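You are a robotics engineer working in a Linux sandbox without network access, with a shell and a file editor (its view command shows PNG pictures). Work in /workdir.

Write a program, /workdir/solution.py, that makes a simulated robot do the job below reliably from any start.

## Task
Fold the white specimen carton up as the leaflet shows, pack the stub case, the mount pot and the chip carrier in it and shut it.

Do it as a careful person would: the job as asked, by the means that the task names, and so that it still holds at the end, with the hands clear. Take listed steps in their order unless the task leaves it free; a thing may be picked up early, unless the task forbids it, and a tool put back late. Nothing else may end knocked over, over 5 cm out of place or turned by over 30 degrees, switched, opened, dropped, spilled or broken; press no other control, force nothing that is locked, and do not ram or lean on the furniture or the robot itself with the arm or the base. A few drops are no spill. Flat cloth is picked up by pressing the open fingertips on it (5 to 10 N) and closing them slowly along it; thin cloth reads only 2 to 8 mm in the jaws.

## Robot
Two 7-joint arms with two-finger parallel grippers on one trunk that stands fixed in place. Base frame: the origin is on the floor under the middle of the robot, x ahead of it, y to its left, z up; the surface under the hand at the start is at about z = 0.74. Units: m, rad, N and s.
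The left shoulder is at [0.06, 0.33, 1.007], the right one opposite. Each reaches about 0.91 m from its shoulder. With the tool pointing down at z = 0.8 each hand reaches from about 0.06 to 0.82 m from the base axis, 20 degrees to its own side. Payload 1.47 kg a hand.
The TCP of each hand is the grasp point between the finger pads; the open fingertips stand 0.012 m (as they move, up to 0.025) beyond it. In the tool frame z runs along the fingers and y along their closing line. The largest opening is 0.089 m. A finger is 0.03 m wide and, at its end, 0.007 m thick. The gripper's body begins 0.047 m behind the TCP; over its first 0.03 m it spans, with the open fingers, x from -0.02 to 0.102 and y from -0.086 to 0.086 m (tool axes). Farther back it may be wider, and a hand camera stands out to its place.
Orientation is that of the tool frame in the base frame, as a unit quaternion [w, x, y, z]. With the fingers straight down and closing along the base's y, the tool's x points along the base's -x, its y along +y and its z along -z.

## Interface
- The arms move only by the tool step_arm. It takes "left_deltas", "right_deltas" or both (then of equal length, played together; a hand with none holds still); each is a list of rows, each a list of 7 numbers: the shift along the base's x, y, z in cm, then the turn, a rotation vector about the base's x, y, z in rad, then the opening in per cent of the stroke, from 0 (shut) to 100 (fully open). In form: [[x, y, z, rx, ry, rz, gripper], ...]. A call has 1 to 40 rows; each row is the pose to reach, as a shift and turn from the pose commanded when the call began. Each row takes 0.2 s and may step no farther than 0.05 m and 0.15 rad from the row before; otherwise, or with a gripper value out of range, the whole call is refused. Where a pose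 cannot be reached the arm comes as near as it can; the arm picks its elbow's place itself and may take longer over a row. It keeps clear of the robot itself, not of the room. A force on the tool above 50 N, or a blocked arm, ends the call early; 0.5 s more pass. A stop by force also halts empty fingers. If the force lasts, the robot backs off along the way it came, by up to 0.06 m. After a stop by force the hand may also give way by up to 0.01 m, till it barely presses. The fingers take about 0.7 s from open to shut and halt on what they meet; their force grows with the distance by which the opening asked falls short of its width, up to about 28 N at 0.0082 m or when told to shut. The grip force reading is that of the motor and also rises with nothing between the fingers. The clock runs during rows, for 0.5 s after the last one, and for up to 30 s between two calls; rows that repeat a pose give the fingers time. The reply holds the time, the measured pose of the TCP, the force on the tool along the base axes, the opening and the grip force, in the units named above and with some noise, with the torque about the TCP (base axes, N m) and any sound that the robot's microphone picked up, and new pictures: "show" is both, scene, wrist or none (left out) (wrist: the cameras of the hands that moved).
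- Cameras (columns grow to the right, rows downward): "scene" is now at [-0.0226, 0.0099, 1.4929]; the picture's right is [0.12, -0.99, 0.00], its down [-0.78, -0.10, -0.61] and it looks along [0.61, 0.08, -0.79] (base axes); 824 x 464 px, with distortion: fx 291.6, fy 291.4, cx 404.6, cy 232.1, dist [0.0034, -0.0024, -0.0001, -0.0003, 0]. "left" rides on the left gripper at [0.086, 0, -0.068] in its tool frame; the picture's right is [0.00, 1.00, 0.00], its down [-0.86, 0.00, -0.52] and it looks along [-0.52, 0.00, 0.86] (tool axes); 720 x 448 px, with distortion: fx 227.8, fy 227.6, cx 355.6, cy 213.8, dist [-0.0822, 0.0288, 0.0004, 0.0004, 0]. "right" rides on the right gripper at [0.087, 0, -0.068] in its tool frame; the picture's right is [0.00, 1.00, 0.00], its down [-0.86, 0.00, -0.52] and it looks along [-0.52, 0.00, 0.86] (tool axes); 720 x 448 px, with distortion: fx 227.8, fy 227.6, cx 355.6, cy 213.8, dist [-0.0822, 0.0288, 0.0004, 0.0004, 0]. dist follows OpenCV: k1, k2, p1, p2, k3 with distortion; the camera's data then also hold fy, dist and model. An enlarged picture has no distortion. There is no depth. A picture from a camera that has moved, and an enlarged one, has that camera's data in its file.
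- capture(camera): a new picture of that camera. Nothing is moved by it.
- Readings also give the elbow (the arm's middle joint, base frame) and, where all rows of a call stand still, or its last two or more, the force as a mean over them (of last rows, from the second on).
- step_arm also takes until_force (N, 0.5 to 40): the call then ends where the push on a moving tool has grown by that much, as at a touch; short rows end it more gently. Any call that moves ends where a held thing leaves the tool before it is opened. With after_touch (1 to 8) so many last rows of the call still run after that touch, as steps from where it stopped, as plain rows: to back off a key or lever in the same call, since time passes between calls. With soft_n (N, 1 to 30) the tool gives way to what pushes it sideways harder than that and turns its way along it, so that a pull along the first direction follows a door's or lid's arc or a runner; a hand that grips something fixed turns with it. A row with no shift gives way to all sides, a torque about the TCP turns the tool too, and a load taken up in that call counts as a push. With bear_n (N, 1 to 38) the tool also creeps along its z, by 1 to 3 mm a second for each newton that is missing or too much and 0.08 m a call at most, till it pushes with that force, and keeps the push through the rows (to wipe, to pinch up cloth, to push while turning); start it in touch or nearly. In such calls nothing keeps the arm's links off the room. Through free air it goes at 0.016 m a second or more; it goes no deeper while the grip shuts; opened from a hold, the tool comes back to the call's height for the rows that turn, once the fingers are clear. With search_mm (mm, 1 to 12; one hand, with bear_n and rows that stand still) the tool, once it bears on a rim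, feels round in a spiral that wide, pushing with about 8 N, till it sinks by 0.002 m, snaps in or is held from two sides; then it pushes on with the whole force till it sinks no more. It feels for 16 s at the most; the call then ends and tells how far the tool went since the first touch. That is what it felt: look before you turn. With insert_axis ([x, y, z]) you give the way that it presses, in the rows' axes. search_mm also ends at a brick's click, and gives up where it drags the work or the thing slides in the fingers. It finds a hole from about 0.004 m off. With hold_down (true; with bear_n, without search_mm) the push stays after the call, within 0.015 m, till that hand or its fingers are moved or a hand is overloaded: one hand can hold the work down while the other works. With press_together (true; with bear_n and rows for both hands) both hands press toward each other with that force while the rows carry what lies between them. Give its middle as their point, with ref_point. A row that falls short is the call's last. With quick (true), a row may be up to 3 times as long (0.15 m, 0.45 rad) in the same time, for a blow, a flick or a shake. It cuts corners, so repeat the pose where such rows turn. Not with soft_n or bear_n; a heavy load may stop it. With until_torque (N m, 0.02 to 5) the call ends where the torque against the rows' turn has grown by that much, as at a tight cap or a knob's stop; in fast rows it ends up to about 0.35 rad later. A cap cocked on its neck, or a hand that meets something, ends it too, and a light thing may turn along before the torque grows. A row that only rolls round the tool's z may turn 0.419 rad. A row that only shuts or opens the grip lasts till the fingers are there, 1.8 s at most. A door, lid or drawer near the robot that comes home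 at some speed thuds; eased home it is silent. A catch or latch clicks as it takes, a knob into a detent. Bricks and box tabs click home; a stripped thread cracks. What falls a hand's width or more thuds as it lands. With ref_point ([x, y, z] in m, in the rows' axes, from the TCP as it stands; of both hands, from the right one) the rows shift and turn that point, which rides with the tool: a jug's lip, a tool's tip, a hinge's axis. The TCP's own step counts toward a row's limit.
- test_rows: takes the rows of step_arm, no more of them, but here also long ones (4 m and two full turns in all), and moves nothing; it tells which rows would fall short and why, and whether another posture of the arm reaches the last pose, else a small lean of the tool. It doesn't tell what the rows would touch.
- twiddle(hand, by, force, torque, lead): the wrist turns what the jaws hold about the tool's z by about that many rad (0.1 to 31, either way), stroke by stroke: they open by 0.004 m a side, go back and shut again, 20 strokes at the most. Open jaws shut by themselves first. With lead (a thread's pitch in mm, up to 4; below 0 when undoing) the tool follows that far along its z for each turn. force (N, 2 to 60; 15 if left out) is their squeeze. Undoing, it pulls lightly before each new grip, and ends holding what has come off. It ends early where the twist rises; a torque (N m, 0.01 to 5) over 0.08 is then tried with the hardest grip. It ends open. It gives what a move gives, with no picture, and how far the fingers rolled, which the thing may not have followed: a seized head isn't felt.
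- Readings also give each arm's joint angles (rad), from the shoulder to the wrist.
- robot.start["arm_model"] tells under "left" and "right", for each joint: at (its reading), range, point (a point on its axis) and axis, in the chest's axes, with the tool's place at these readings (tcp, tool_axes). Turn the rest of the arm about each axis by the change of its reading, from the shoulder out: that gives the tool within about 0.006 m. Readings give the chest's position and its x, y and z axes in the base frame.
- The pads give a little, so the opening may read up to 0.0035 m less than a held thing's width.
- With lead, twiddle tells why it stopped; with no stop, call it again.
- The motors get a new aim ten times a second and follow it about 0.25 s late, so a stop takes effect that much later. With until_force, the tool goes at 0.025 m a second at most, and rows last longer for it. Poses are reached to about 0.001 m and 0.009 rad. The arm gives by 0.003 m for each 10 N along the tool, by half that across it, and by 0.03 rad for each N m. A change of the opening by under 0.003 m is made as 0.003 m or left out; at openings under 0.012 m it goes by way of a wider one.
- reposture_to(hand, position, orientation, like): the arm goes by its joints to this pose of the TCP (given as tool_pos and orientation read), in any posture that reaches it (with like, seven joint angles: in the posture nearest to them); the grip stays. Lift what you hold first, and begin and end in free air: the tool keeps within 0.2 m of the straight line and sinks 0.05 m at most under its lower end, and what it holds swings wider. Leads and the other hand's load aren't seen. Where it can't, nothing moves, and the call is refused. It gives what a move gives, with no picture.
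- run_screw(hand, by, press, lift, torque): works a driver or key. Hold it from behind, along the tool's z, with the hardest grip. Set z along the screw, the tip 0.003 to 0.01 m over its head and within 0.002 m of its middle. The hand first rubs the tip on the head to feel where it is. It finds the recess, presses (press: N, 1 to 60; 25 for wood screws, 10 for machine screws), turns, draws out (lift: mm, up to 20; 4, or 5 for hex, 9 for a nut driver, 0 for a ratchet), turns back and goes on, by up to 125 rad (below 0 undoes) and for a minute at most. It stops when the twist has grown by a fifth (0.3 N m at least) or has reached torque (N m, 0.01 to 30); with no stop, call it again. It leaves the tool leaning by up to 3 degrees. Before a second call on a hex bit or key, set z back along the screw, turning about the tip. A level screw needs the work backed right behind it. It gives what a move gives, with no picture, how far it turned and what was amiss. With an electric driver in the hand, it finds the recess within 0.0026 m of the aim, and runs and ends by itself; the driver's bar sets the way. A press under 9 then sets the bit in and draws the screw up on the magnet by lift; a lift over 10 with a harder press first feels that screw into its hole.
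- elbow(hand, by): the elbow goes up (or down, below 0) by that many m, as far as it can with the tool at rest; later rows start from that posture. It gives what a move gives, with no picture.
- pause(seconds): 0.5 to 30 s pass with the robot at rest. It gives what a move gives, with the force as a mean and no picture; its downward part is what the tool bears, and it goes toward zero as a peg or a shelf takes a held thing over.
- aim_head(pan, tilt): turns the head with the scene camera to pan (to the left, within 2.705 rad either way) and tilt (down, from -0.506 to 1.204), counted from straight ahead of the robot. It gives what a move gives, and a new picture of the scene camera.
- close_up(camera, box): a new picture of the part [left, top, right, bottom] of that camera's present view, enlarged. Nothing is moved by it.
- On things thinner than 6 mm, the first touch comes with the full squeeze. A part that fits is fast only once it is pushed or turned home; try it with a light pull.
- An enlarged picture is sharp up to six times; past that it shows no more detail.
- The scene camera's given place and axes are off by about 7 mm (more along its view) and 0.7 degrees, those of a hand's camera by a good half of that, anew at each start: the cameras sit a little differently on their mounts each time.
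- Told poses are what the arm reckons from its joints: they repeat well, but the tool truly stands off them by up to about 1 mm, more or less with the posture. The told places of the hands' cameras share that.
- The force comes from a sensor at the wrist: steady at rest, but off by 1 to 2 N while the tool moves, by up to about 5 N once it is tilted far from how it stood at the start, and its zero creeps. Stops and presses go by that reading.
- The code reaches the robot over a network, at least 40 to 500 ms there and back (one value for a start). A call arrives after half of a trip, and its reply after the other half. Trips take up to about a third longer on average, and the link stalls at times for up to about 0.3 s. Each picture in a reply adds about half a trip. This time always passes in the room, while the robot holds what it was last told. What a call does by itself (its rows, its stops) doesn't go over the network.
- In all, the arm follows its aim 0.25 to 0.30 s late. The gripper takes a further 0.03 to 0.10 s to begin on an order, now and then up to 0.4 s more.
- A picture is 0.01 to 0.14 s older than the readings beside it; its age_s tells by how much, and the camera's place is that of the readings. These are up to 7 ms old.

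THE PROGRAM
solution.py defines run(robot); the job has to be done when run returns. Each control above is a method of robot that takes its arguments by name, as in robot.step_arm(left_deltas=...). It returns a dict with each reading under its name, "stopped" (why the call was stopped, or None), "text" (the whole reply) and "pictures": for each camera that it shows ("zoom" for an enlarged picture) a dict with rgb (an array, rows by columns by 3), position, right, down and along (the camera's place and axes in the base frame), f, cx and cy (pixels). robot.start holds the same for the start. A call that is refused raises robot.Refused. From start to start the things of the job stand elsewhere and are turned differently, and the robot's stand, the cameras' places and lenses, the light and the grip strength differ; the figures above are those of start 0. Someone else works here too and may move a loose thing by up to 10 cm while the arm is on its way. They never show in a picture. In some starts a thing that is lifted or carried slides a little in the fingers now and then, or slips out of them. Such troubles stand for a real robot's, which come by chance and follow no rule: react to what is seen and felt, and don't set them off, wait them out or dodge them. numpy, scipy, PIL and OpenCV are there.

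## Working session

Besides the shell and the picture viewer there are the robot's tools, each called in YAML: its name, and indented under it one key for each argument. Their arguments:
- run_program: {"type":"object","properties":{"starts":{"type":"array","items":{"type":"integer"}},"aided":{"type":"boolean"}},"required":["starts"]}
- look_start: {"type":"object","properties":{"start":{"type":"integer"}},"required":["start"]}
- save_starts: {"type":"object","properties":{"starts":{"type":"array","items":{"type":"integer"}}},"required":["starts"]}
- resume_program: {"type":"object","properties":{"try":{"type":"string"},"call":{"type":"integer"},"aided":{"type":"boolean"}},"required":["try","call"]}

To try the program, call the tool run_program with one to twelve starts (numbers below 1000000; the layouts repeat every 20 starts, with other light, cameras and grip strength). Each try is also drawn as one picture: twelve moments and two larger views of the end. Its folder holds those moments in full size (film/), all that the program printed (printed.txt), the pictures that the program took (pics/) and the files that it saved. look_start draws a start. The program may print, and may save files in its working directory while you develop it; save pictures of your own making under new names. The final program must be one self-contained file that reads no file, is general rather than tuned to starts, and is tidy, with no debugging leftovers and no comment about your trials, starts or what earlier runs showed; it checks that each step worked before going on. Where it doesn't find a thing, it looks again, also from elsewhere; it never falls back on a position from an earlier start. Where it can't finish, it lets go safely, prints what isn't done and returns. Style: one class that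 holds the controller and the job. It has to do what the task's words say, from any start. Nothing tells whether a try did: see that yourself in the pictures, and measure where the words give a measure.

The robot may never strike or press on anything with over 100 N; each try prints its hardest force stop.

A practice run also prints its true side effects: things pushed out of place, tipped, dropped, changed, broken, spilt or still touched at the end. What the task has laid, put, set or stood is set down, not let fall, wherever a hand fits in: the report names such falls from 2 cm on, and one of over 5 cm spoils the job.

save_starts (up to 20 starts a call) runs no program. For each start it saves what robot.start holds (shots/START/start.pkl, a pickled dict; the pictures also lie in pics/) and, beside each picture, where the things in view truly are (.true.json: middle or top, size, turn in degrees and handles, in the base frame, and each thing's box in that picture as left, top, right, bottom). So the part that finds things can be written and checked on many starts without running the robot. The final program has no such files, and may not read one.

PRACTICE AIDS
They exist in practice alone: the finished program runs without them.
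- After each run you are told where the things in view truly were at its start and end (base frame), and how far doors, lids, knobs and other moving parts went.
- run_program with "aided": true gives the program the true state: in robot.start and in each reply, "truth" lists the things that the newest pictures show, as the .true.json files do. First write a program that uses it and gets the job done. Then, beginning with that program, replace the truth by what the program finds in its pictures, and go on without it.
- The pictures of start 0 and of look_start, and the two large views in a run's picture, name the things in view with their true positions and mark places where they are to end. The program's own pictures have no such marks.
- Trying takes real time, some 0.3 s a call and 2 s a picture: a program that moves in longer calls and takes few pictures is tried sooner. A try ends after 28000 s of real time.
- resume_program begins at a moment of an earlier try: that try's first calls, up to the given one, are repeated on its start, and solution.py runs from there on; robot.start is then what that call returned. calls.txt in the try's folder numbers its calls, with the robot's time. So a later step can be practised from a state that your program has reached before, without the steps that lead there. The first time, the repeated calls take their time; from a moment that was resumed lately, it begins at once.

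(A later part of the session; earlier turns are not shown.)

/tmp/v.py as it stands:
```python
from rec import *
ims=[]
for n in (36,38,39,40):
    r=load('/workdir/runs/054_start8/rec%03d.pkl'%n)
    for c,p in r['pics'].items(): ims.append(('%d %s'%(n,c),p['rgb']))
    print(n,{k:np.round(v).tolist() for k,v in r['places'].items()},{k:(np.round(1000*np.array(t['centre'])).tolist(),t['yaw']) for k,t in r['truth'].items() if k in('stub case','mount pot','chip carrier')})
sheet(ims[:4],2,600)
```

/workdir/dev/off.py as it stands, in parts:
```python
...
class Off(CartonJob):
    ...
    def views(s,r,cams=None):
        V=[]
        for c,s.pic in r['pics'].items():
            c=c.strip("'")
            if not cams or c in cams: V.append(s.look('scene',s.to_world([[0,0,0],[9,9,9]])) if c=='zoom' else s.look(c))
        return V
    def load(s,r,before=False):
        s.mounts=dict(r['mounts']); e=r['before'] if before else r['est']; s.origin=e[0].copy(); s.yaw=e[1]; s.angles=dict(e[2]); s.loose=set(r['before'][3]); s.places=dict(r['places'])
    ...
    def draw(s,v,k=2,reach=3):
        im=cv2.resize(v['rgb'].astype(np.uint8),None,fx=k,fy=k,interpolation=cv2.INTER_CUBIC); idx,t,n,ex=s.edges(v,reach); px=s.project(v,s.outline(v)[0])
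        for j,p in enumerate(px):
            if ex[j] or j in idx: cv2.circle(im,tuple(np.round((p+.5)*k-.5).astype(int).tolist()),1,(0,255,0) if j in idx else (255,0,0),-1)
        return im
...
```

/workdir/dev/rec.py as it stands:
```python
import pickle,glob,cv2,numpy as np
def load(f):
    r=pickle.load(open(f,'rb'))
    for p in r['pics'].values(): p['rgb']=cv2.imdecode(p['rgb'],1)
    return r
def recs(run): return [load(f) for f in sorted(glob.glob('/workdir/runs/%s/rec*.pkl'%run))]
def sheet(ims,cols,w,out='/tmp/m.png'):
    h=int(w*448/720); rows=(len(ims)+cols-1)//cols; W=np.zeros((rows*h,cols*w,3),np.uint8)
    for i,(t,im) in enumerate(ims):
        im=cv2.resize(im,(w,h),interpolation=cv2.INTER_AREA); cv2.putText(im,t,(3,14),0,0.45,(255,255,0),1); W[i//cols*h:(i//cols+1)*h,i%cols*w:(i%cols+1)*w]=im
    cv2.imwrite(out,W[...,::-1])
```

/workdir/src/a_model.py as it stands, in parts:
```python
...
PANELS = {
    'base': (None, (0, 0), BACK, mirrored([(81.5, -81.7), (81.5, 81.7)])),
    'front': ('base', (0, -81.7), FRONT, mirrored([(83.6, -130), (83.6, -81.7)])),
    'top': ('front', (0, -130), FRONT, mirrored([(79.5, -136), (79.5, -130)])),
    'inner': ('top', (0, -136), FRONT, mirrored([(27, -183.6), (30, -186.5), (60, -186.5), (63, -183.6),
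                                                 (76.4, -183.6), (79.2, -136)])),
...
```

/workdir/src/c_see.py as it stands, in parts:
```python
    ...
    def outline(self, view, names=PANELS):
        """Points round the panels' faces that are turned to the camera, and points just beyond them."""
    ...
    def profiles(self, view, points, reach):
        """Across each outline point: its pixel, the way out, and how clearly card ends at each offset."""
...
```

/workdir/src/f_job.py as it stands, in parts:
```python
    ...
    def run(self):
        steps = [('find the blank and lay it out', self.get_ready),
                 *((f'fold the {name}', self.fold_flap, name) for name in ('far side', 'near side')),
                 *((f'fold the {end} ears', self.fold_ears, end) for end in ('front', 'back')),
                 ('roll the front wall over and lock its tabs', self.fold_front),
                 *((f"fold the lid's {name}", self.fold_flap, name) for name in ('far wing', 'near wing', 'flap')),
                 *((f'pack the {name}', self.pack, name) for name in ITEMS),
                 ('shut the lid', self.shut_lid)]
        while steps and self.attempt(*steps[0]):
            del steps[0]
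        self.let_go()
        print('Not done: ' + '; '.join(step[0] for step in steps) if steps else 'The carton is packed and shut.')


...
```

View /tmp/m.png

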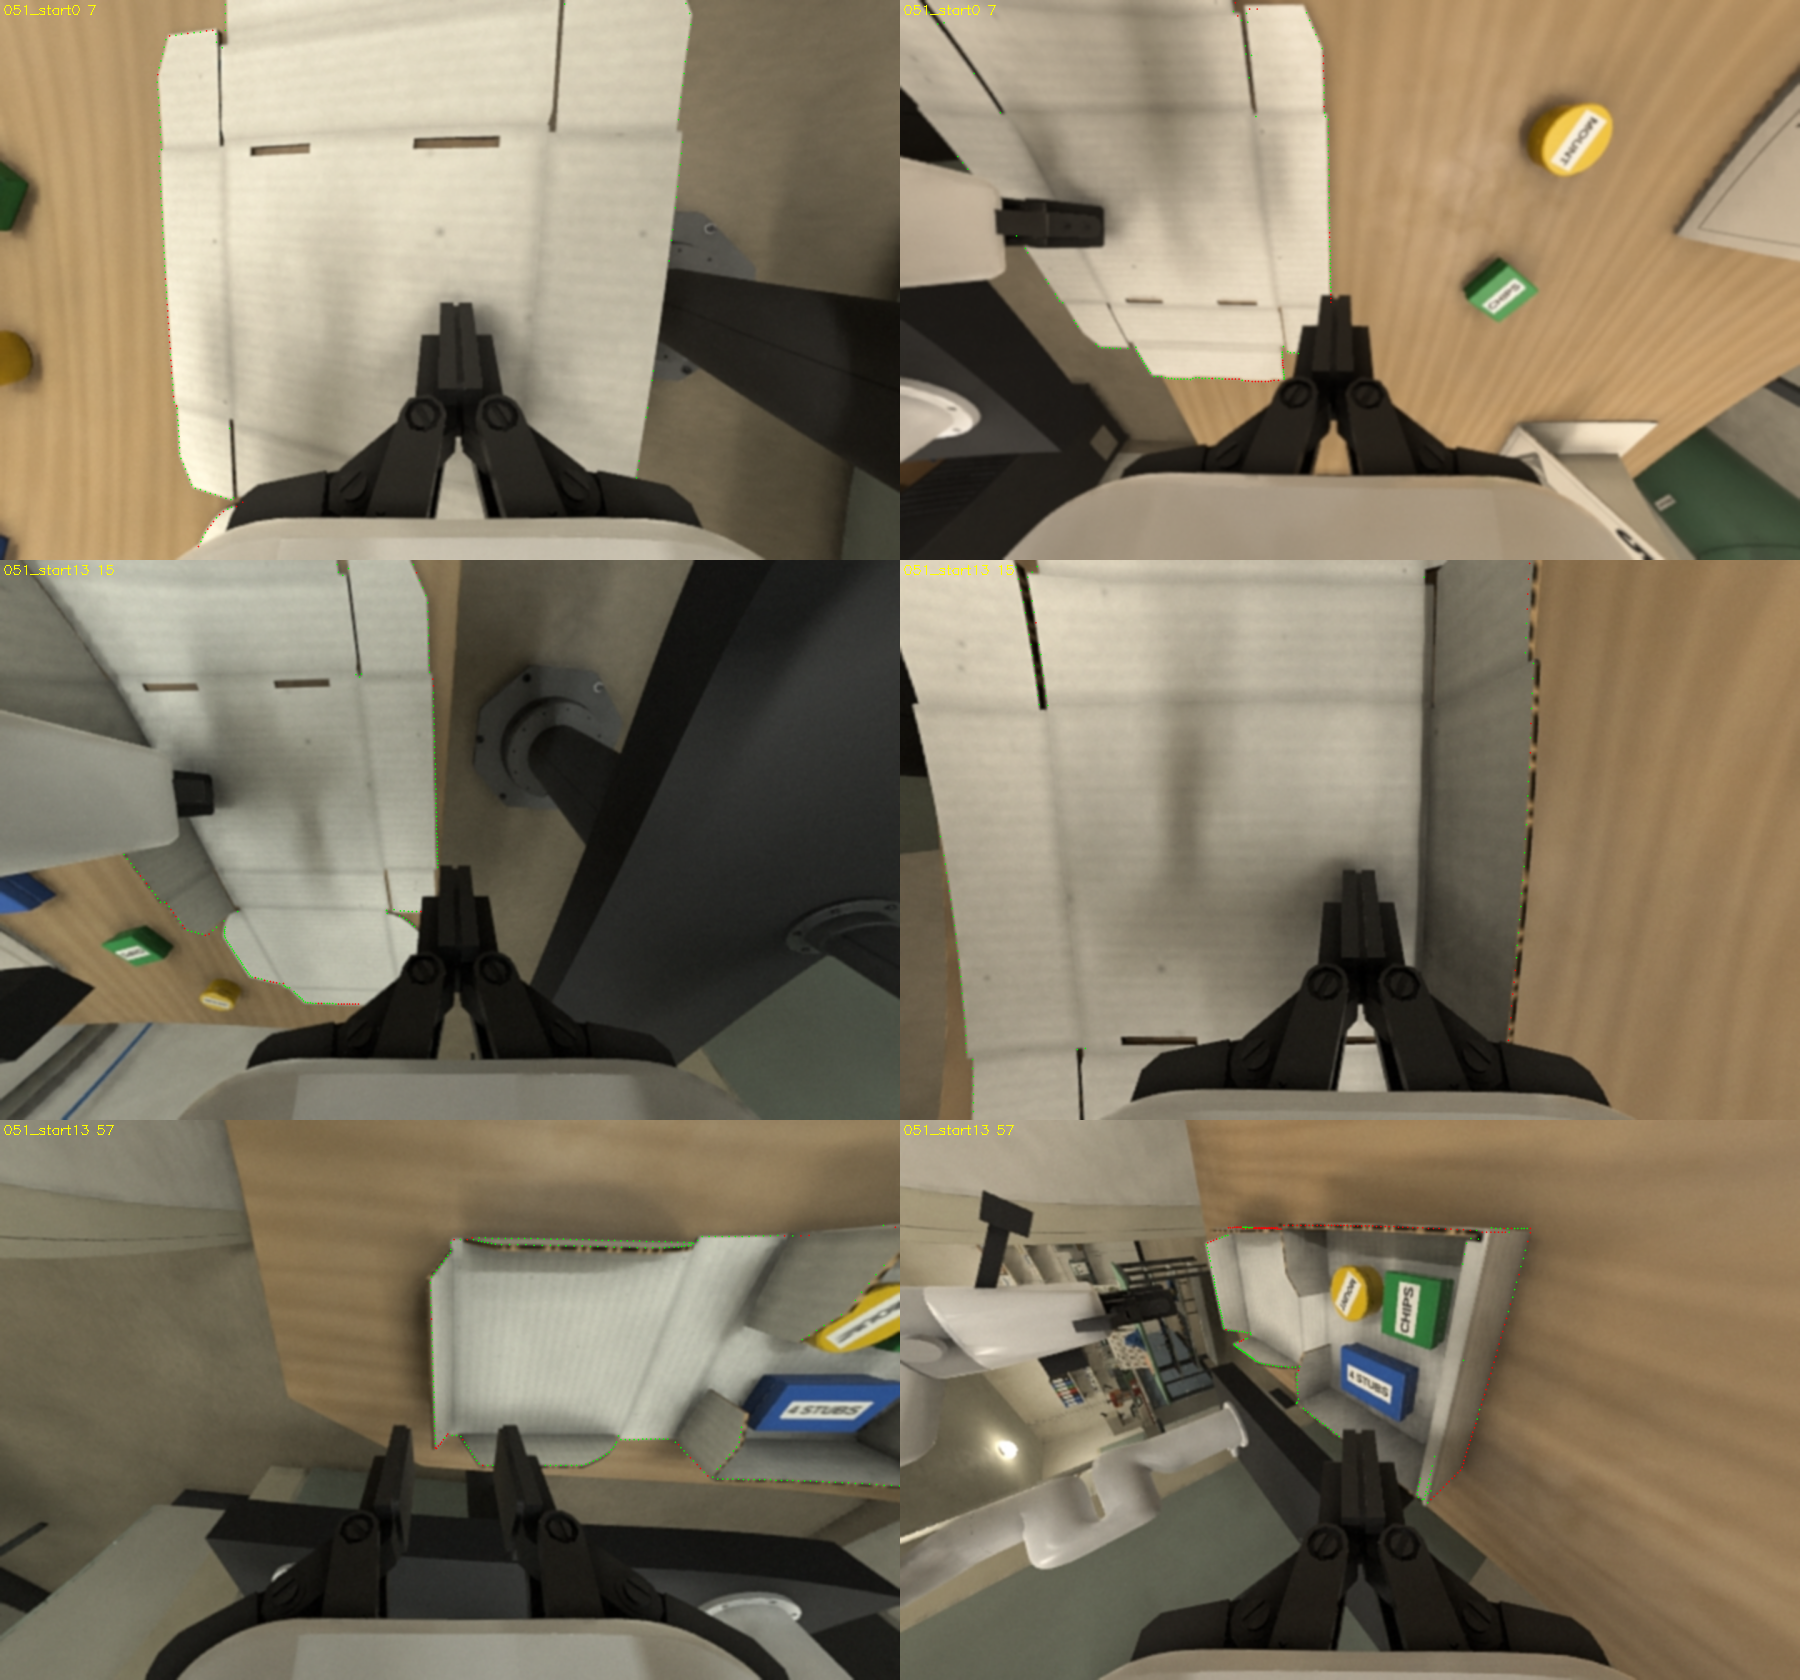

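```bash
cd /workdir/dev; cp /tmp/v.py v.py; python3 v.py
```

```text
36 {'stub case': [532.0, 58.0, 33.0], 'mount pot': [545.0, 2.0, 100.0], 'chip carrier': [539.0, -161.0, 91.0]} {'stub case': ([532.0, 59.0, 750.0], -148.0), 'mount pot': ([547.0, 3.0, 750.0], 154.0), 'chip carrier': ([539.0, -159.0, 749.0], 90.0)}
38 {'stub case': [532.0, 59.0, 32.0], 'mount pot': [545.0, 2.0, 100.0], 'chip carrier': [539.0, -161.0, 91.0]} {'stub case': ([532.0, 59.0, 750.0], -148.0), 'mount pot': ([547.0, 3.0, 750.0], 154.0), 'chip carrier': ([539.0, -159.0, 749.0], 90.0)}
39 {} {'stub case': ([532.0, 59.0, 750.0], -148.0), 'mount pot': ([549.0, -2.0, 750.0], 158.0), 'chip carrier': ([539.0, -159.0, 749.0], 90.0)}
40 {'stub case': [531.0, 58.0, 33.0]} {'stub case': ([532.0, 59.0, 750.0], -148.0), 'mount pot': ([549.0, -2.0, 750.0], 158.0), 'chip carrier': ([539.0, -159.0, 749.0], 90.0)}
```

```bash
cd /workdir/runs; for f in 054_start*/log.txt 051_start13/log.txt; do echo == $f; awk '/# roll the front/{f=1} /# fold the lid/{f=0} f' $f | grep -E "heard|pinch|press|loose|gap|clicked|^150|^low|front up|tilted" | sed -E 's/ t[0-9]+ L\[[^R]*R/ R/; s/ (nbe|fbe)[=~]-?[0-9]+//g' | cut -c1-150; done
```

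```text
== 054_start0/log.txt
== 054_start12/log.txt
front up    c185 R[0,-60,64] F[-1,-1,4] w0 | 0,-1,-0.0 t0 ns=71 fs=71 nfe=109 ffe=108 fw=96 wt=18 iw=39
tilted      c190 R[0,-66,39] F[0,0,2] w45 | 0,2,0.1 t0 ns=86 fs=86 nfe=92 ffe=92 fw=91 wt=52 iw=47
150         c191 R[0,-70,20] F[0,2,3] w27 | 0,2,0.0 t0 ns=89 fs=89 nfe=89 ffe=89 fw=88 wt=85 iw=64
low         c198 R[45,-74,12] F[-2,-3,4] w23 | 2,-2,-0.0 t0 ns=89 fs=89 nfe=90 ffe=90 fw=89 wt=88 iw=75
pinch 9.1   c199 R[45,-80,14] F[-3,-4,0] w9 | 2,-2,-0.0 t0 ns=88 fs=88 nfe=90 ffe=90 fw=90 wt=70 iw=110
press 0     c208 R[46,-80,14] F[2,-1,-2] w9 | 3,-1,0.5 t0 ns=88 fs=88 nfe=90 ffe=90 fw=90 wt=72 iw=108
  ! heard: click, click
loose 13.1  c209 R[46,-79,15] F[-1,0,0] w13 | 3,-1,0.5 t0 ns=89 fs=89 nfe=90 ffe=90 fw=90 wt=90 iw=89
clicked 2   c213 R[46,-79,94] F[0,0,0] w40 | 3,-1,0.5 t0 ns=89 fs=89 nfe=90 ffe=90 fw=89 wt=91 iw=88
== 054_start14/log.txt
front up    c200 R[0,-59,64] F[-1,-1,4] w0 | 0,0,0.0 t0 ns=69 fs=70 nfe=112 ffe=112 fw=92 wt=52 iw=6
tilted      c205 R[1,-65,39] F[-1,0,3] w43 | 0,1,-0.1 t0 ns=89 fs=90 nfe=90 ffe=90 fw=90 wt=87 iw=8
150         c206 R[1,-69,21] F[-1,2,5] w28 | 0,1,0.0 t0 ns=90 fs=90 nfe=90 ffe=90 fw=90 wt=98 iw=48
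low         c213 R[44,-73,13] F[-5,-3,6] w26 | 1,-3,-0.2 t0 ns=90 fs=90 nfe=90 ffe=90 fw=90 wt=97 iw=61
pinch 9.2   c214 R[45,-81,14] F[-4,-4,0] w9 | 2,-3,-0.0 t0 ns=88 fs=88 nfe=90 ffe=90 fw=90 wt=70 iw=110
  ! heard: click, click
press 2     c223 R[47,-79,15] F[1,-1,-3] w10 | 3,-1,0.4 t1 ns=89 fs=89 nfe=90 ffe=90 fw=90 wt=80 iw=100
loose 12.5  c224 R[46,-78,16] F[-1,0,0] w12 | 3,-0,0.6 t0 ns=89 fs=89 nfe=90 ffe=90 fw=90 wt=91 iw=88
clicked 2   c228 R[46,-78,95] F[-1,0,0] w40 | 3,-1,0.7 t0 ns=90 fs=90 nfe=90 ffe=90 fw=89 wt=93 iw=86
== 054_start3/log.txt
front up    c200 R[1,-61,63] F[-1,0,4] w0 | 1,-0,-0.0 t0 ns=70 fs=70 nfe=111 ffe=112 fw=92 wt=50 iw=8
tilted      c205 R[1,-66,38] F[0,0,2] w42 | 1,2,0.1 t0 ns=89 fs=89 nfe=92 ffe=90 fw=90 wt=86 iw=10
150         c206 R[2,-70,21] F[-1,2,4] w28 | 1,1,0.1 t0 ns=90 fs=90 nfe=91 ffe=90 fw=90 wt=98 iw=48
low         c213 R[43,-73,14] F[-7,-5,9] w26 | 1,-3,-0.3 t0 ns=90 fs=90 nfe=90 ffe=90 fw=90 wt=97 iw=60
pinch 9.2   c214 R[43,-81,14] F[-3,-4,-4] w9 | 2,-2,-0.0 t0 ns=88 fs=88 nfe=90 ffe=90 fw=90 wt=73 iw=108
press 0     c223 R[47,-79,15] F[3,-2,-3] w10 | 5,-1,-0.0 t1 ns=89 fs=89 nfe=90 ffe=90 fw=90 wt=76 iw=104
  ! heard: click, click
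loose 13.2  c224 R[47,-79,16] F[0,0,0] w13 | 5,-1,0.0 t0 ns=89 fs=89 nfe=90 ffe=90 fw=90 wt=91 iw=88
clicked 2   c228 R[46,-79,95] F[0,0,-1] w40 | 5,-1,0.0 t0 ns=90 fs=90 nfe=90 ffe=90 fw=89 wt=94 iw=86
== 054_start8/log.txt
front up    c200 R[1,-60,64] F[-1,-1,4] w0 | 1,1,-0.3 t0 ns=69 fs=71 nfe=110 ffe=109 fw=89 wt=54 iw=7
tilted      c205 R[1,-66,39] F[0,0,3] w43 | 1,2,-0.3 t0 ns=89 fs=89 nfe=90 ffe=90 fw=89 wt=86 iw=8
150         c206 R[1,-70,23] F[-1,1,6] w27 | 1,1,-0.1 t0 ns=90 fs=90 nfe=90 ffe=90 fw=90 wt=98 iw=46
low         c213 R[44,-73,14] F[-4,-2,8] w25 | 1,-1,-0.2 t0 ns=90 fs=90 nfe=90 ffe=90 fw=90 wt=97 iw=61
pinch 9.2   c214 R[44,-80,14] F[-3,-2,-6] w9 | 1,-1,0.1 t0 ns=88 fs=88 nfe=90 ffe=90 fw=90 wt=70 iw=110
press 0     c223 R[46,-79,16] F[1,-2,-4] w9 | 3,1,0.3 t1 ns=88 fs=88 nfe=90 ffe=90 fw=90 wt=73 iw=108
  ! heard: click, click
loose 13.2  c224 R[45,-78,16] F[0,-1,0] w13 | 3,1,0.1 t0 ns=89 fs=89 nfe=90 ffe=90 fw=90 wt=91 iw=88
clicked 2   c228 R[46,-78,96] F[0,-1,0] w40 | 3,1,0.3 t0 ns=90 fs=90 nfe=90 ffe=90 fw=89 wt=93 iw=86
== 054_start9/log.txt
front up    c200 R[0,-60,63] F[0,-1,4] w0 | -0,-0,-0.0 t0 ns=71 fs=72 nfe=112 ffe=111 fw=92 wt=50 iw=9
tilted      c205 R[0,-66,38] F[0,0,4] w43 | -0,1,-0.1 t0 ns=89 fs=90 nfe=90 ffe=90 fw=90 wt=86 iw=10
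150         c207 R[1,-71,20] F[-1,1,4] w25 | -0,-0,-0.1 t0 ns=90 fs=90 nfe=90 ffe=90 fw=90 wt=98 iw=51
low         c214 R[44,-73,13] F[-5,-2,8] w25 | -0,-2,-0.1 t0 ns=90 fs=90 nfe=90 ffe=90 fw=89 wt=96 iw=63
pinch 9.3   c215 R[45,-80,15] F[-3,-2,0] w9 | -0,-1,-0.1 t0 ns=88 fs=88 nfe=90 ffe=90 fw=90 wt=72 iw=108
press 0     c224 R[46,-80,15] F[2,-1,0] w10 | 0,-1,0.5 t0 ns=89 fs=89 nfe=90 ffe=90 fw=90 wt=74 iw=106
  ! heard: click, click
loose 13.1  c225 R[45,-79,15] F[0,0,0] w13 | 1,-2,0.4 t0 ns=89 fs=89 nfe=90 ffe=90 fw=90 wt=91 iw=88
clicked 2   c229 R[46,-79,94] F[0,0,0] w40 | 1,-2,0.4 t0 ns=90 fs=90 nfe=90 ffe=90 fw=89 wt=93 iw=86
== 051_start13/log.txt
front up    c219 R[1,-60,63] F[-1,0,4] w0 | 1,-0,0.0 t0 ns=73 fs=73 nfe=109 ffe=110 fw=92 wt=50 iw=9
tilted      c224 R[1,-66,39] F[-1,1,4] w42 | 1,1,0.0 t0 ns=89 fs=89 nfe=90 ffe=91 fw=90 wt=85 iw=10
150         c225 R[2,-70,22] F[0,3,4] w27 | 1,-1,-0.1 t0 ns=90 fs=90 nfe=90 ffe=90 fw=90 wt=98 iw=46
low         c232 R[45,-74,14] F[-4,-2,6] w26 | 1,-3,-0.4 t0 ns=90 fs=90 nfe=90 ffe=90 fw=90 wt=97 iw=60
pinch 9.6   c233 R[45,-81,15] F[-1,-4,-7] w10 | 1,-3,-0.2 t0 ns=88 fs=88 nfe=90 ffe=90 fw=90 wt=71 iw=110
press 0     c242 R[46,-79,16] F[2,-1,-4] w10 | 2,-1,0.1 t1 ns=89 fs=89 nfe=90 ffe=90 fw=90 wt=79 iw=101
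  ! heard: click, click
loose 12.5  c243 R[46,-79,16] F[0,0,0] w12 | 2,-1,0.2 t0 ns=89 fs=89 nfe=90 ffe=90 fw=90 wt=90 iw=89
clicked 2   c247 R[46,-78,96] F[0,0,0] w40 | 2,-1,0.2 t0 ns=90 fs=90 nfe=90 ffe=90 fw=89 wt=92 iw=87
```

```bash
cd /workdir/dev; cat > v.py <<'E'
from off import *
r=load('/workdir/runs/054_start0/rec008.pkl'); s=Off(); s.load(r,True); V=s.views(r)
s.angles['far side']=72.8
ims=[(v['camera'],s.draw(v,1)) for v in V]
for v in V:
    sc=[]
    for a in range(-10,125,4):
        s.angles['far side']=float(a); sc.append(np.clip(s.profiles(v,s.outline(v,['far side']),0)[2],0,None).sum())
    print(v['camera'],v['wood'],np.round(sc).astype(int))
ims+=[('card',np.repeat(np.clip(v['card'],0,255).astype(np.uint8)[...,None],3,2)) for v in V]
sheet(ims,2,640)
E
python3 v.py
```

```text
left 0.5651873350143433 [ 5  5  5  5  5  5  4  7 33 34  4  3  3  3  3  3  3  3  3  3  2 14 35  9  1  1  1  1  1  1  1  2  2  2]
right 0.551425576210022 [0 0 0 0 0 0 0 0 0 0 0 0 0 0 0 0 0 0 0 0 0 0 2 5 4 3 4 3 2 2 2 2 2 2]
```

View /tmp/m.png

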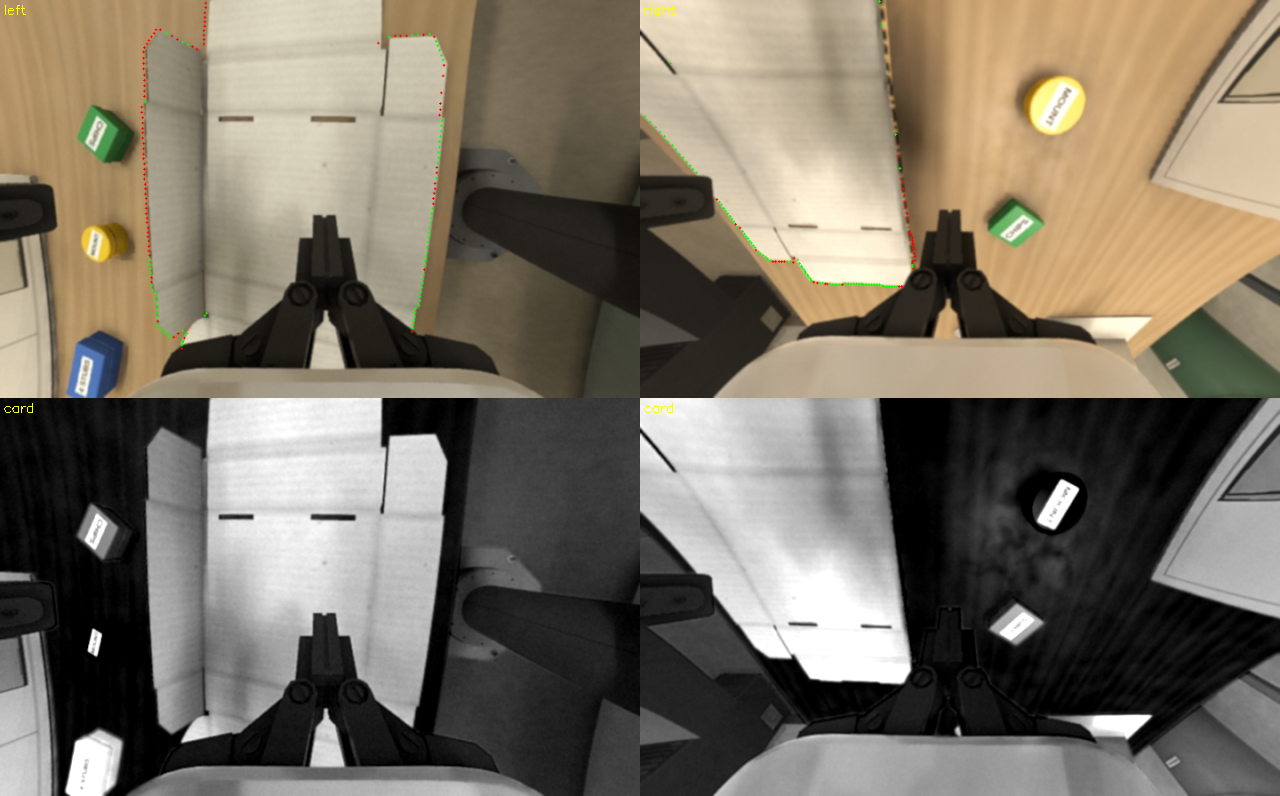

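```bash
cd /workdir/dev; cat > t9.py <<'E'
from off import *
from multiprocessing import Pool
def one(f):
    r=pickle.load(open(f,'rb'))
    if not r['tag'].startswith('angle'): return
    r=load(f); name=r['tag'][6:]; s=Off(); s.load(r,True); V=s.views(r); out=[]
    for fam in ([name],[o for o in PANELS if name in(o,PANELS[o][0])]):
        A=np.arange(-10,125); sc=[]
        for a in A:
            s.angles[name]=float(a); sc.append(sum(np.clip(s.profiles(v,s.outline(v,fam),0)[2],0,None).sum() for v in V))
        sc=np.array(sc); b=A[sc.argmax()]; far=abs(A-b)>15
        out.append((b,sc.max(),A[far][sc[far].argmax()],sc[far].max()/sc.max()))
    return name,f[14:-4],r['angles'].get(name),out
with Pool(8) as p: R=[x for x in p.map(one,sorted(glob.glob('/workdir/runs/05[14]_*/rec*.pkl'))) if x]
for n,f,t,o in sorted(R): print('%-14s %-19s %5.1f'%(n,f,t),' | '.join('%3d s%3.0f alt %3d %.2f'%x for x in (o if 'side' in n or n=='lid' else o[:1])))
E
python3 t9.py
```

```text
far back ear   051_start12/rec029   93.8  95 s 13 alt  40 0.34
far back ear   051_start13/rec028   95.0  96 s 13 alt  42 0.32
far back ear   054_start12/rec019   93.7  95 s 13 alt  40 0.34
far back ear   054_start14/rec021   93.6  93 s 12 alt  58 0.36
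far back ear   054_start3/rec021    93.5  94 s 13 alt  66 0.39
far back ear   054_start8/rec021    94.7  96 s 14 alt  44 0.28
far back ear   054_start9/rec021    93.7  95 s 13 alt  42 0.35
far front ear  051_start12/rec024   88.3  87 s 12 alt  31 0.34
far front ear  051_start13/rec023   87.2  85 s 10 alt  36 0.38
far front ear  054_start12/rec014   86.0  90 s  9 alt  57 0.42
far front ear  054_start14/rec016   85.1  83 s 10 alt  37 0.39
far front ear  054_start3/rec016    87.4 102 s  8 alt 119 0.42
far front ear  054_start8/rec016    88.4  91 s 10 alt  58 0.32
far front ear  054_start9/rec016    87.5  85 s 10 alt  34 0.41
far side       051_start12/rec008   72.4  74 s 54 alt  24 0.70 |  74 s 95 alt  25 0.61
far side       051_start13/rec008   72.8  75 s 75 alt  23 0.44 |  75 s122 alt  23 0.41
far side       051_start8/rec021     0.0  -1 s 73 alt  95 0.52 |  -1 s161 alt  95 0.40
far side       054_start0/rec008    72.8  24 s 38 alt  79 0.99 |  79 s 64 alt  24 0.87
far side       054_start12/rec008   55.9  59 s 43 alt  38 0.98 |  57 s 93 alt  38 0.85
far side       054_start14/rec010   72.0  73 s 60 alt  28 0.52 |  73 s 96 alt  27 0.49
far side       054_start3/rec010    56.1  57 s 57 alt  41 0.61 |  56 s 91 alt  40 0.72
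far side       054_start8/rec010    56.5  57 s 50 alt  40 0.70 |  56 s101 alt  40 0.77
far side       054_start9/rec010    72.3  73 s 74 alt  24 0.46 |  73 s114 alt  26 0.48
far wing       051_start12/rec036   90.4  92 s 57 alt  12 0.53
far wing       051_start13/rec035   91.4  93 s 78 alt  11 0.40
far wing       054_start12/rec026   89.7  91 s 67 alt  13 0.45
far wing       054_start14/rec028   90.2  92 s 71 alt  14 0.42
far wing       054_start3/rec028    90.6  93 s 65 alt 111 0.42
far wing       054_start8/rec028    92.1  93 s 64 alt   7 0.50
far wing       054_start9/rec028    91.5  92 s 77 alt 108 0.38
flap           051_start12/rec042   70.9  73 s 59 alt  89 0.71
flap           051_start13/rec041   71.6  73 s 51 alt  48 0.53
flap           054_start12/rec032   71.9  74 s 52 alt  46 0.54
flap           054_start14/rec034   71.5  74 s 53 alt  56 0.56
flap           054_start3/rec034    69.8  74 s 52 alt  47 0.46
flap           054_start8/rec034    72.4  74 s 62 alt  36 0.46
flap           054_start9/rec034    70.3  72 s 65 alt 124 0.52
lid            051_start13/rec059   94.1  93 s187 alt  55 0.47 |  92 s289 alt  57 0.50
lid            054_start12/rec055   92.5  93 s164 alt  61 0.29 |  93 s290 alt 109 0.32
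lid            054_start3/rec052    94.6  96 s204 alt  69 0.52 |  92 s301 alt  72 0.53
lid            054_start8/rec068    93.7  94 s186 alt  69 0.57 |  92 s287 alt  71 0.64
near back ear  051_start12/rec031   93.9  94 s 12 alt  37 0.41
near back ear  051_start13/rec030   94.4  96 s 13 alt  40 0.32
near back ear  054_start12/rec021   93.8  94 s 12 alt  36 0.34
near back ear  054_start14/rec023   93.4  93 s 12 alt  39 0.34
near back ear  054_start3/rec023    93.7  94 s 11 alt  41 0.34
near back ear  054_start8/rec023    94.1  93 s 12 alt  50 0.43
near back ear  054_start9/rec023    93.5  95 s 13 alt  44 0.30
near front ear 051_start12/rec026   85.5  84 s 12 alt  16 0.30
near front ear 051_start13/rec025   86.5  85 s 11 alt  31 0.34
near front ear 054_start12/rec016   85.6  84 s 12 alt  34 0.39
near front ear 054_start14/rec018   85.2  84 s 10 alt  37 0.44
near front ear 054_start3/rec018    86.4  85 s 12 alt  37 0.31
near front ear 054_start8/rec018    86.9  83 s  7 alt  31 0.75
near front ear 054_start9/rec018    86.3  85 s 11 alt  39 0.36
near side      051_start12/rec011    0.0   1 s 52 alt  84 0.50 |   2 s105 alt  84 0.39
near side      051_start12/rec016    0.0   1 s 49 alt  85 0.51 |   3 s 90 alt  85 0.45
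near side      051_start12/rec021   71.1  70 s 60 alt 100 0.59 |  69 s102 alt  85 0.48
near side      051_start13/rec011    0.0   1 s 59 alt  87 0.47 |   0 s116 alt  87 0.40
near side      051_start13/rec020   73.0  72 s 72 alt  98 0.55 |  71 s119 alt  87 0.48
near side      054_start12/rec011   71.7  70 s 62 alt  96 0.67 |  70 s107 alt  86 0.56
near side      054_start14/rec013   70.8  71 s 65 alt  87 0.61 |  71 s113 alt  87 0.54
near side      054_start3/rec013    71.3  71 s 60 alt  98 0.66 |  71 s107 alt  87 0.54
near side      054_start8/rec013    72.1  73 s 64 alt  14 0.63 |  72 s116 alt 124 0.56
near side      054_start9/rec013    71.4  71 s 78 alt  20 0.57 |  71 s132 alt  20 0.45
near wing      051_start12/rec039   89.0  88 s 83 alt 122 0.41
near wing      051_start13/rec038   92.4  92 s 95 alt 108 0.39
near wing      054_start12/rec029   90.2  88 s 91 alt  72 0.38
near wing      054_start14/rec031   90.7  89 s 83 alt 105 0.39
near wing      054_start3/rec031    89.0  88 s 90 alt 104 0.39
near wing      054_start8/rec031    89.6  90 s 66 alt 124 0.55
near wing      054_start9/rec031    91.4  92 s 74 alt  -9 0.48
```

```bash
cd /workdir/runs; for f in 054_start*/log.txt; do echo == $f; awk '/# fold the far side/{f=1} /# fold the back ears/{f=0} f' $f | grep -E "deep|eased|^far side|^near side|^ear" | head -8| sed -E 's/ w[0-9]+//g' | cut -c1-170; done
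```

```text
== 054_start0/log.txt
 deep       c62 t125 L[-51,1,8] F[-3,-1,31] R[61,-1,27] F[3,-1,5] | -0,-1,-0.5 t0 fs=136 ffe=-4 fbe=-4
 eased      c63 t131 L[-51,1,8] F[-3,0,31] R[119,0,24] F[0,0,0] | -0,-1,-0.5 t0 fs=73 ffe=-1 fbe=-1
== 054_start12/log.txt
 deep       c62 t107 L[-50,1,8] F[-4,0,30] R[60,0,27] F[4,0,5] | -0,-2,-0.5 t0 fs=136 ffe=-3 fbe=-3
 eased      c63 t112 L[-50,1,8] F[-4,0,30] R[124,0,31] F[4,-2,7] | -0,-1,-0.5 t0 fs=53 ffe=-1 fbe=-1
far side    c67 t118 L[-52,4,56] F[0,0,0] R[132,0,83] F[0,0,0] | -2,-0,-0.7 t0 fs=56 ffe=-1 fbe=-1
 deep       c89 t152 L[-61,-1,24] F[-5,1,4] R[50,-1,8] F[4,1,30] | -0,-1,-0.3 t0 ns=137 fs=56 nfe=-4 ffe=-1 nbe=-4 fbe=-1
 eased      c90 t158 L[-120,0,23] F[0,0,0] R[50,-1,8] F[3,1,30] | -0,-1,-0.3 t0 ns=72 fs=56 nfe=-1 ffe=-1 nbe=-1 fbe=-1
near side   c94 t162 L[-131,0,83] F[0,0,0] R[47,-1,56] F[0,0,0] | -1,-1,-0.3 t0 ns=72 fs=56 nfe=-1 ffe=-1 nbe=-1 fbe=-1
ear         c112 t194 L[0,201,1] F[-2,0,21] R[82,-96,84] F[0,0,0] | -0,-1,-0.1 t0 ns~72 fs=69 nfe~-1 ffe=86 nbe=-1 fbe=-1
ear         c123 t211 L[0,200,1] F[-2,0,20] R[-82,-96,85] F[0,0,0] | -0,-1,-0.1 t0 ns=69 fs~69 nfe=86 ffe~86 nbe=-1 fbe=-1
== 054_start14/log.txt
 deep       c77 t118 L[-51,1,8] F[-4,0,30] R[61,0,27] F[4,-1,5] | -1,-1,-0.4 t0 fs=137 ffe=-4 fbe=-4
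 eased      c78 t125 L[-50,1,8] F[-4,0,30] R[119,-1,23] F[0,0,0] | -0,-1,-0.4 t0 fs=72 ffe=-1 fbe=-1
far side    c82 t129 L[-52,3,58] F[0,0,0] R[132,0,83] F[0,0,0] | -1,-0,-0.7 t0 fs=72 ffe=-1 fbe=-1
 deep       c104 t162 L[-60,-2,24] F[-6,2,4] R[49,-1,8] F[4,2,29] | 1,-0,-0.3 t0 ns=136 fs=72 nfe=-3 ffe=-1 nbe=-3 fbe=-1
 eased      c105 t168 L[-120,0,23] F[0,0,0] R[49,-1,8] F[4,2,30] | 1,-1,-0.3 t0 ns=71 fs=72 nfe=-1 ffe=-1 nbe=-1 fbe=-1
near side   c109 t172 L[-131,-1,83] F[0,0,0] R[48,-2,58] F[0,0,0] | 0,-1,-0.1 t0 ns=71 fs=72 nfe=-1 ffe=-1 nbe=-1 fbe=-1
ear         c127 t200 L[0,201,2] F[-3,2,21] R[82,-96,86] F[0,0,0] | 0,-1,-0.0 t0 ns~71 fs=69 nfe~-1 ffe=85 nbe=-1 fbe=-1
ear         c138 t216 L[0,201,2] F[-3,2,20] R[-82,-96,86] F[0,0,0] | 0,-1,-0.1 t0 ns=68 fs~69 nfe=85 ffe~85 nbe=-1 fbe=-1
== 054_start3/log.txt
 deep       c77 t123 L[-50,0,9] F[-4,0,30] R[61,-1,26] F[5,-1,4] | 1,-1,-0.0 t0 fs=137 ffe=-5 fbe=-5
 eased      c78 t129 L[-50,0,9] F[-4,0,30] R[125,0,31] F[5,-2,8] | 1,-1,-0.0 t0 fs=53 fbe=-1
far side    c82 t133 L[-51,1,62] F[0,0,0] R[132,0,84] F[0,0,0] | 1,-0,-0.4 t0 fs=56 fbe=-1
 deep       c104 t166 L[-60,0,24] F[-7,2,4] R[50,0,8] F[2,2,30] | 1,-0,0.0 t0 ns=137 fs=56 nfe=-4 nbe=-4
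 eased      c105 t172 L[-120,0,24] F[0,0,0] R[50,0,8] F[1,2,30] | 1,-0,0.0 t0 ns=71 fs=56 nfe=-1 nbe=-1
near side   c109 t176 L[-131,0,83] F[0,0,0] R[49,-1,60] F[0,0,0] | 1,-1,-0.1 t0 ns=71 fs=56 nfe=-1 nbe=-1
ear         c127 t204 L[0,199,2] F[-2,0,20] R[82,-96,85] F[0,0,0] | 1,-1,0.1 t0 ns~71 fs=70 nfe~-1 ffe=87 nbe=-1
ear         c138 t221 L[0,200,2] F[-2,0,21] R[-82,-96,85] F[0,0,0] | 1,-0,0.0 t0 ns=69 fs~70 nfe=86 ffe~87 nbe=-1
== 054_start8/log.txt
 deep       c77 t148 L[-51,1,8] F[-3,-1,30] R[60,0,27] F[5,-2,5] | 1,0,-0.1 t0 fs=136 ffe=-3 fbe=-3
 eased      c78 t154 L[-51,1,8] F[-3,-1,30] R[124,0,30] F[5,-1,8] | 1,1,-0.1 t0 fs=52 ffe=-1 fbe=-1
far side    c82 t159 L[-51,2,64] F[1,0,0] R[131,0,84] F[0,0,0] | 0,1,-0.1 t0 fs=56 ffe=-1 fbe=-1
 deep       c104 t203 L[-60,-1,24] F[-5,2,3] R[50,-1,7] F[5,2,29] | 2,-0,-0.7 t0 ns=136 fs=56 nfe=-2 ffe=-1 nbe=-2 fbe=-1
 eased      c105 t209 L[-120,-1,23] F[0,0,0] R[49,-1,7] F[5,2,29] | 2,-0,-0.5 t0 ns=72 fs=56 nfe=-1 ffe=-1 nbe=-1 fbe=-1
near side   c109 t214 L[-131,-1,83] F[1,0,0] R[48,-2,61] F[0,0,0] | 1,-1,-0.6 t0 ns=72 fs=56 nfe=-1 ffe=-1 nbe=-1 fbe=-1
ear         c127 t252 L[0,201,2] F[-2,0,19] R[82,-96,85] F[0,0,0] | 1,-1,0.0 t0 ns~72 fs=70 nfe~-1 ffe=88 nbe=-1 fbe=-1
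ear         c138 t273 L[0,201,2] F[-2,0,19] R[-82,-96,85] F[0,0,0] | 1,-1,-0.0 t0 ns=69 fs~70 nfe=87 ffe~88 nbe=-1 fbe=-1
== 054_start9/log.txt
 deep       c77 t125 L[-51,2,8] F[-3,0,30] R[61,1,26] F[5,0,5] | -1,-0,-0.2 t0 fs=137 ffe=-5 fbe=-5
 eased      c78 t131 L[-51,2,8] F[-3,0,30] R[119,0,24] F[0,0,0] | -1,-1,-0.3 t0 fs=72 ffe=-1 fbe=-1
far side    c82 t135 L[-52,5,58] F[0,0,0] R[132,0,84] F[0,0,1] | -1,0,-0.5 t0 fs=72 ffe=-1 fbe=-1
 deep       c104 t172 L[-60,-1,24] F[-6,2,4] R[49,-1,8] F[4,2,31] | 0,-1,-0.5 t0 ns=136 fs=72 nfe=-4 ffe=-1 nbe=-4 fbe=-1
 eased      c105 t178 L[-119,0,23] F[0,0,0] R[49,-1,8] F[5,1,31] | 0,-1,-0.5 t0 ns=71 fs=72 ffe=-1 fbe=-1
near side   c109 t183 L[-131,-1,83] F[0,0,0] R[49,0,62] F[1,0,0] | -0,-1,-0.6 t0 ns=71 fs=72 ffe=-1 fbe=-1
ear         c127 t213 L[0,202,2] F[-2,0,19] R[82,-97,86] F[0,0,0] | -1,-1,-0.2 t0 ns~71 fs=69 ffe=88 fbe=-1
ear         c138 t232 L[0,202,2] F[-2,0,19] R[-82,-97,85] F[0,0,0] | -0,-1,-0.2 t0 ns=69 fs~69 nfe=86 ffe~88 fbe=-1
```

```bash
cd /workdir/runs; cat 04[3-9]*/log.txt 05*/log.txt 2>/dev/null | grep -E '^ +!' | sed -E 's/[0-9.]+/N/g' | sort | uniq -c | sort -rn | cut -c1-200; head -c 1500 054_start12/calls.txt; grep -h -o "stopped.*" 054_start12/calls.txt | sed -E 's/[0-9.]+/N/g' | sort | uniq -c | head; cat 054_start12/printed.txt | head -20; ls 054_start12 | grep -v -E "rec|state"
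```

```text
     10   ! heard: click, click
      8   !stop stopped in row N (right hand): the held thing left the tool; the commanded pose is now the measured one
      4   ! left hand out of reach, approached as far as the arm can: row N (row N: the arm would meet the robot's body; short by N m and N rad)
      1   !stop stopped in row N (left hand): the force on the tool passed its limit at N N (the readings are from after the 
      1   !stop stopped in row N (left hand): the arm was blocked; the commanded pose is now the measured one
      1   ! left hand out of reach, approached as far as the arm can: row N (row N: the arm would meet the other arm; short by N m and N rad)
      1   ! left hand out of reach, approached as far as the arm can: row N (row N: the arm is stretched; short by N m and N rad)
1 2.0 s reposture_to
2 4.6 s reposture_to
3 5.8 s aim_head
4 6.0 s capture
5 8.9 s reposture_to
6 10.4 s step_arm
7 11.4 s step_arm
8 13.8 s step_arm
9 15.1 s step_arm
10 16.4 s reposture_to
11 21.5 s reposture_to
12 22.9 s step_arm
13 23.1 s capture
14 23.3 s capture
15 26.0 s reposture_to
16 28.7 s reposture_to
17 28.8 s capture
18 29.0 s capture
19 31.7 s reposture_to
20 34.3 s reposture_to
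21 34.5 s capture
22 34.7 s capture
23 37.4 s reposture_to
24 42.1 s reposture_to
25 42.2 s capture
26 43.5 s capture
27 43.7 s close_up
28 49.7 s reposture_to
29 52.5 s reposture_to
30 52.6 s capture
31 52.8 s capture
32 53.0 s capture
33 54.5 s step_arm
34 56.0 s step_arm
35 57.4 s step_arm
36 58.8 s step_arm
37 60.5 s step_arm
38 66.2 s step_arm
39 68.9 s step_arm
40 69.0 s capture
41 69.2 s capture
42 69.4 s capture
43 74.3 s reposture_to
44 77.0 s reposture_to
45 80.3 s reposture_to
46 80.4 s capture
47 80.6 s capture
48 80.8 s capture
49 82.3 s step_arm
50 83.5 s step_arm
51 85.0 s step_arm
52 86.9 s step_arm
53 87.0 s capture
54 87.2 s capture
55 87.4 s capture
56 89.7 s step_arm
57 91.2 s step_arm
58 92.9 s step_arm
59 94.2 s step_arm
60 98.8 s step_arm
61 100.1 s step_arm
62 106.6 s step_arm
63 112.5 s step_arm
64 114.9 s step_arm
65 117.6 s step_arm
66 117.7 s capture
67 117.9 s capture
68 119.1 s step_arm
69 121.1 s reposture_to
70 122.0 s step_arm
71 123.5 s reposture_to
72 125.7 s reposture_to
73 125.8 s capture
74 126.0 s capture
75 126.2 s capture
76 127.7 s step_arm
77 1pack the chip carrier: a pose is out of reach
The carton is packed and shut.
calls.txt
film
film.png
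log.txt
pics
printed.txt
solution.py
trace.txt
```

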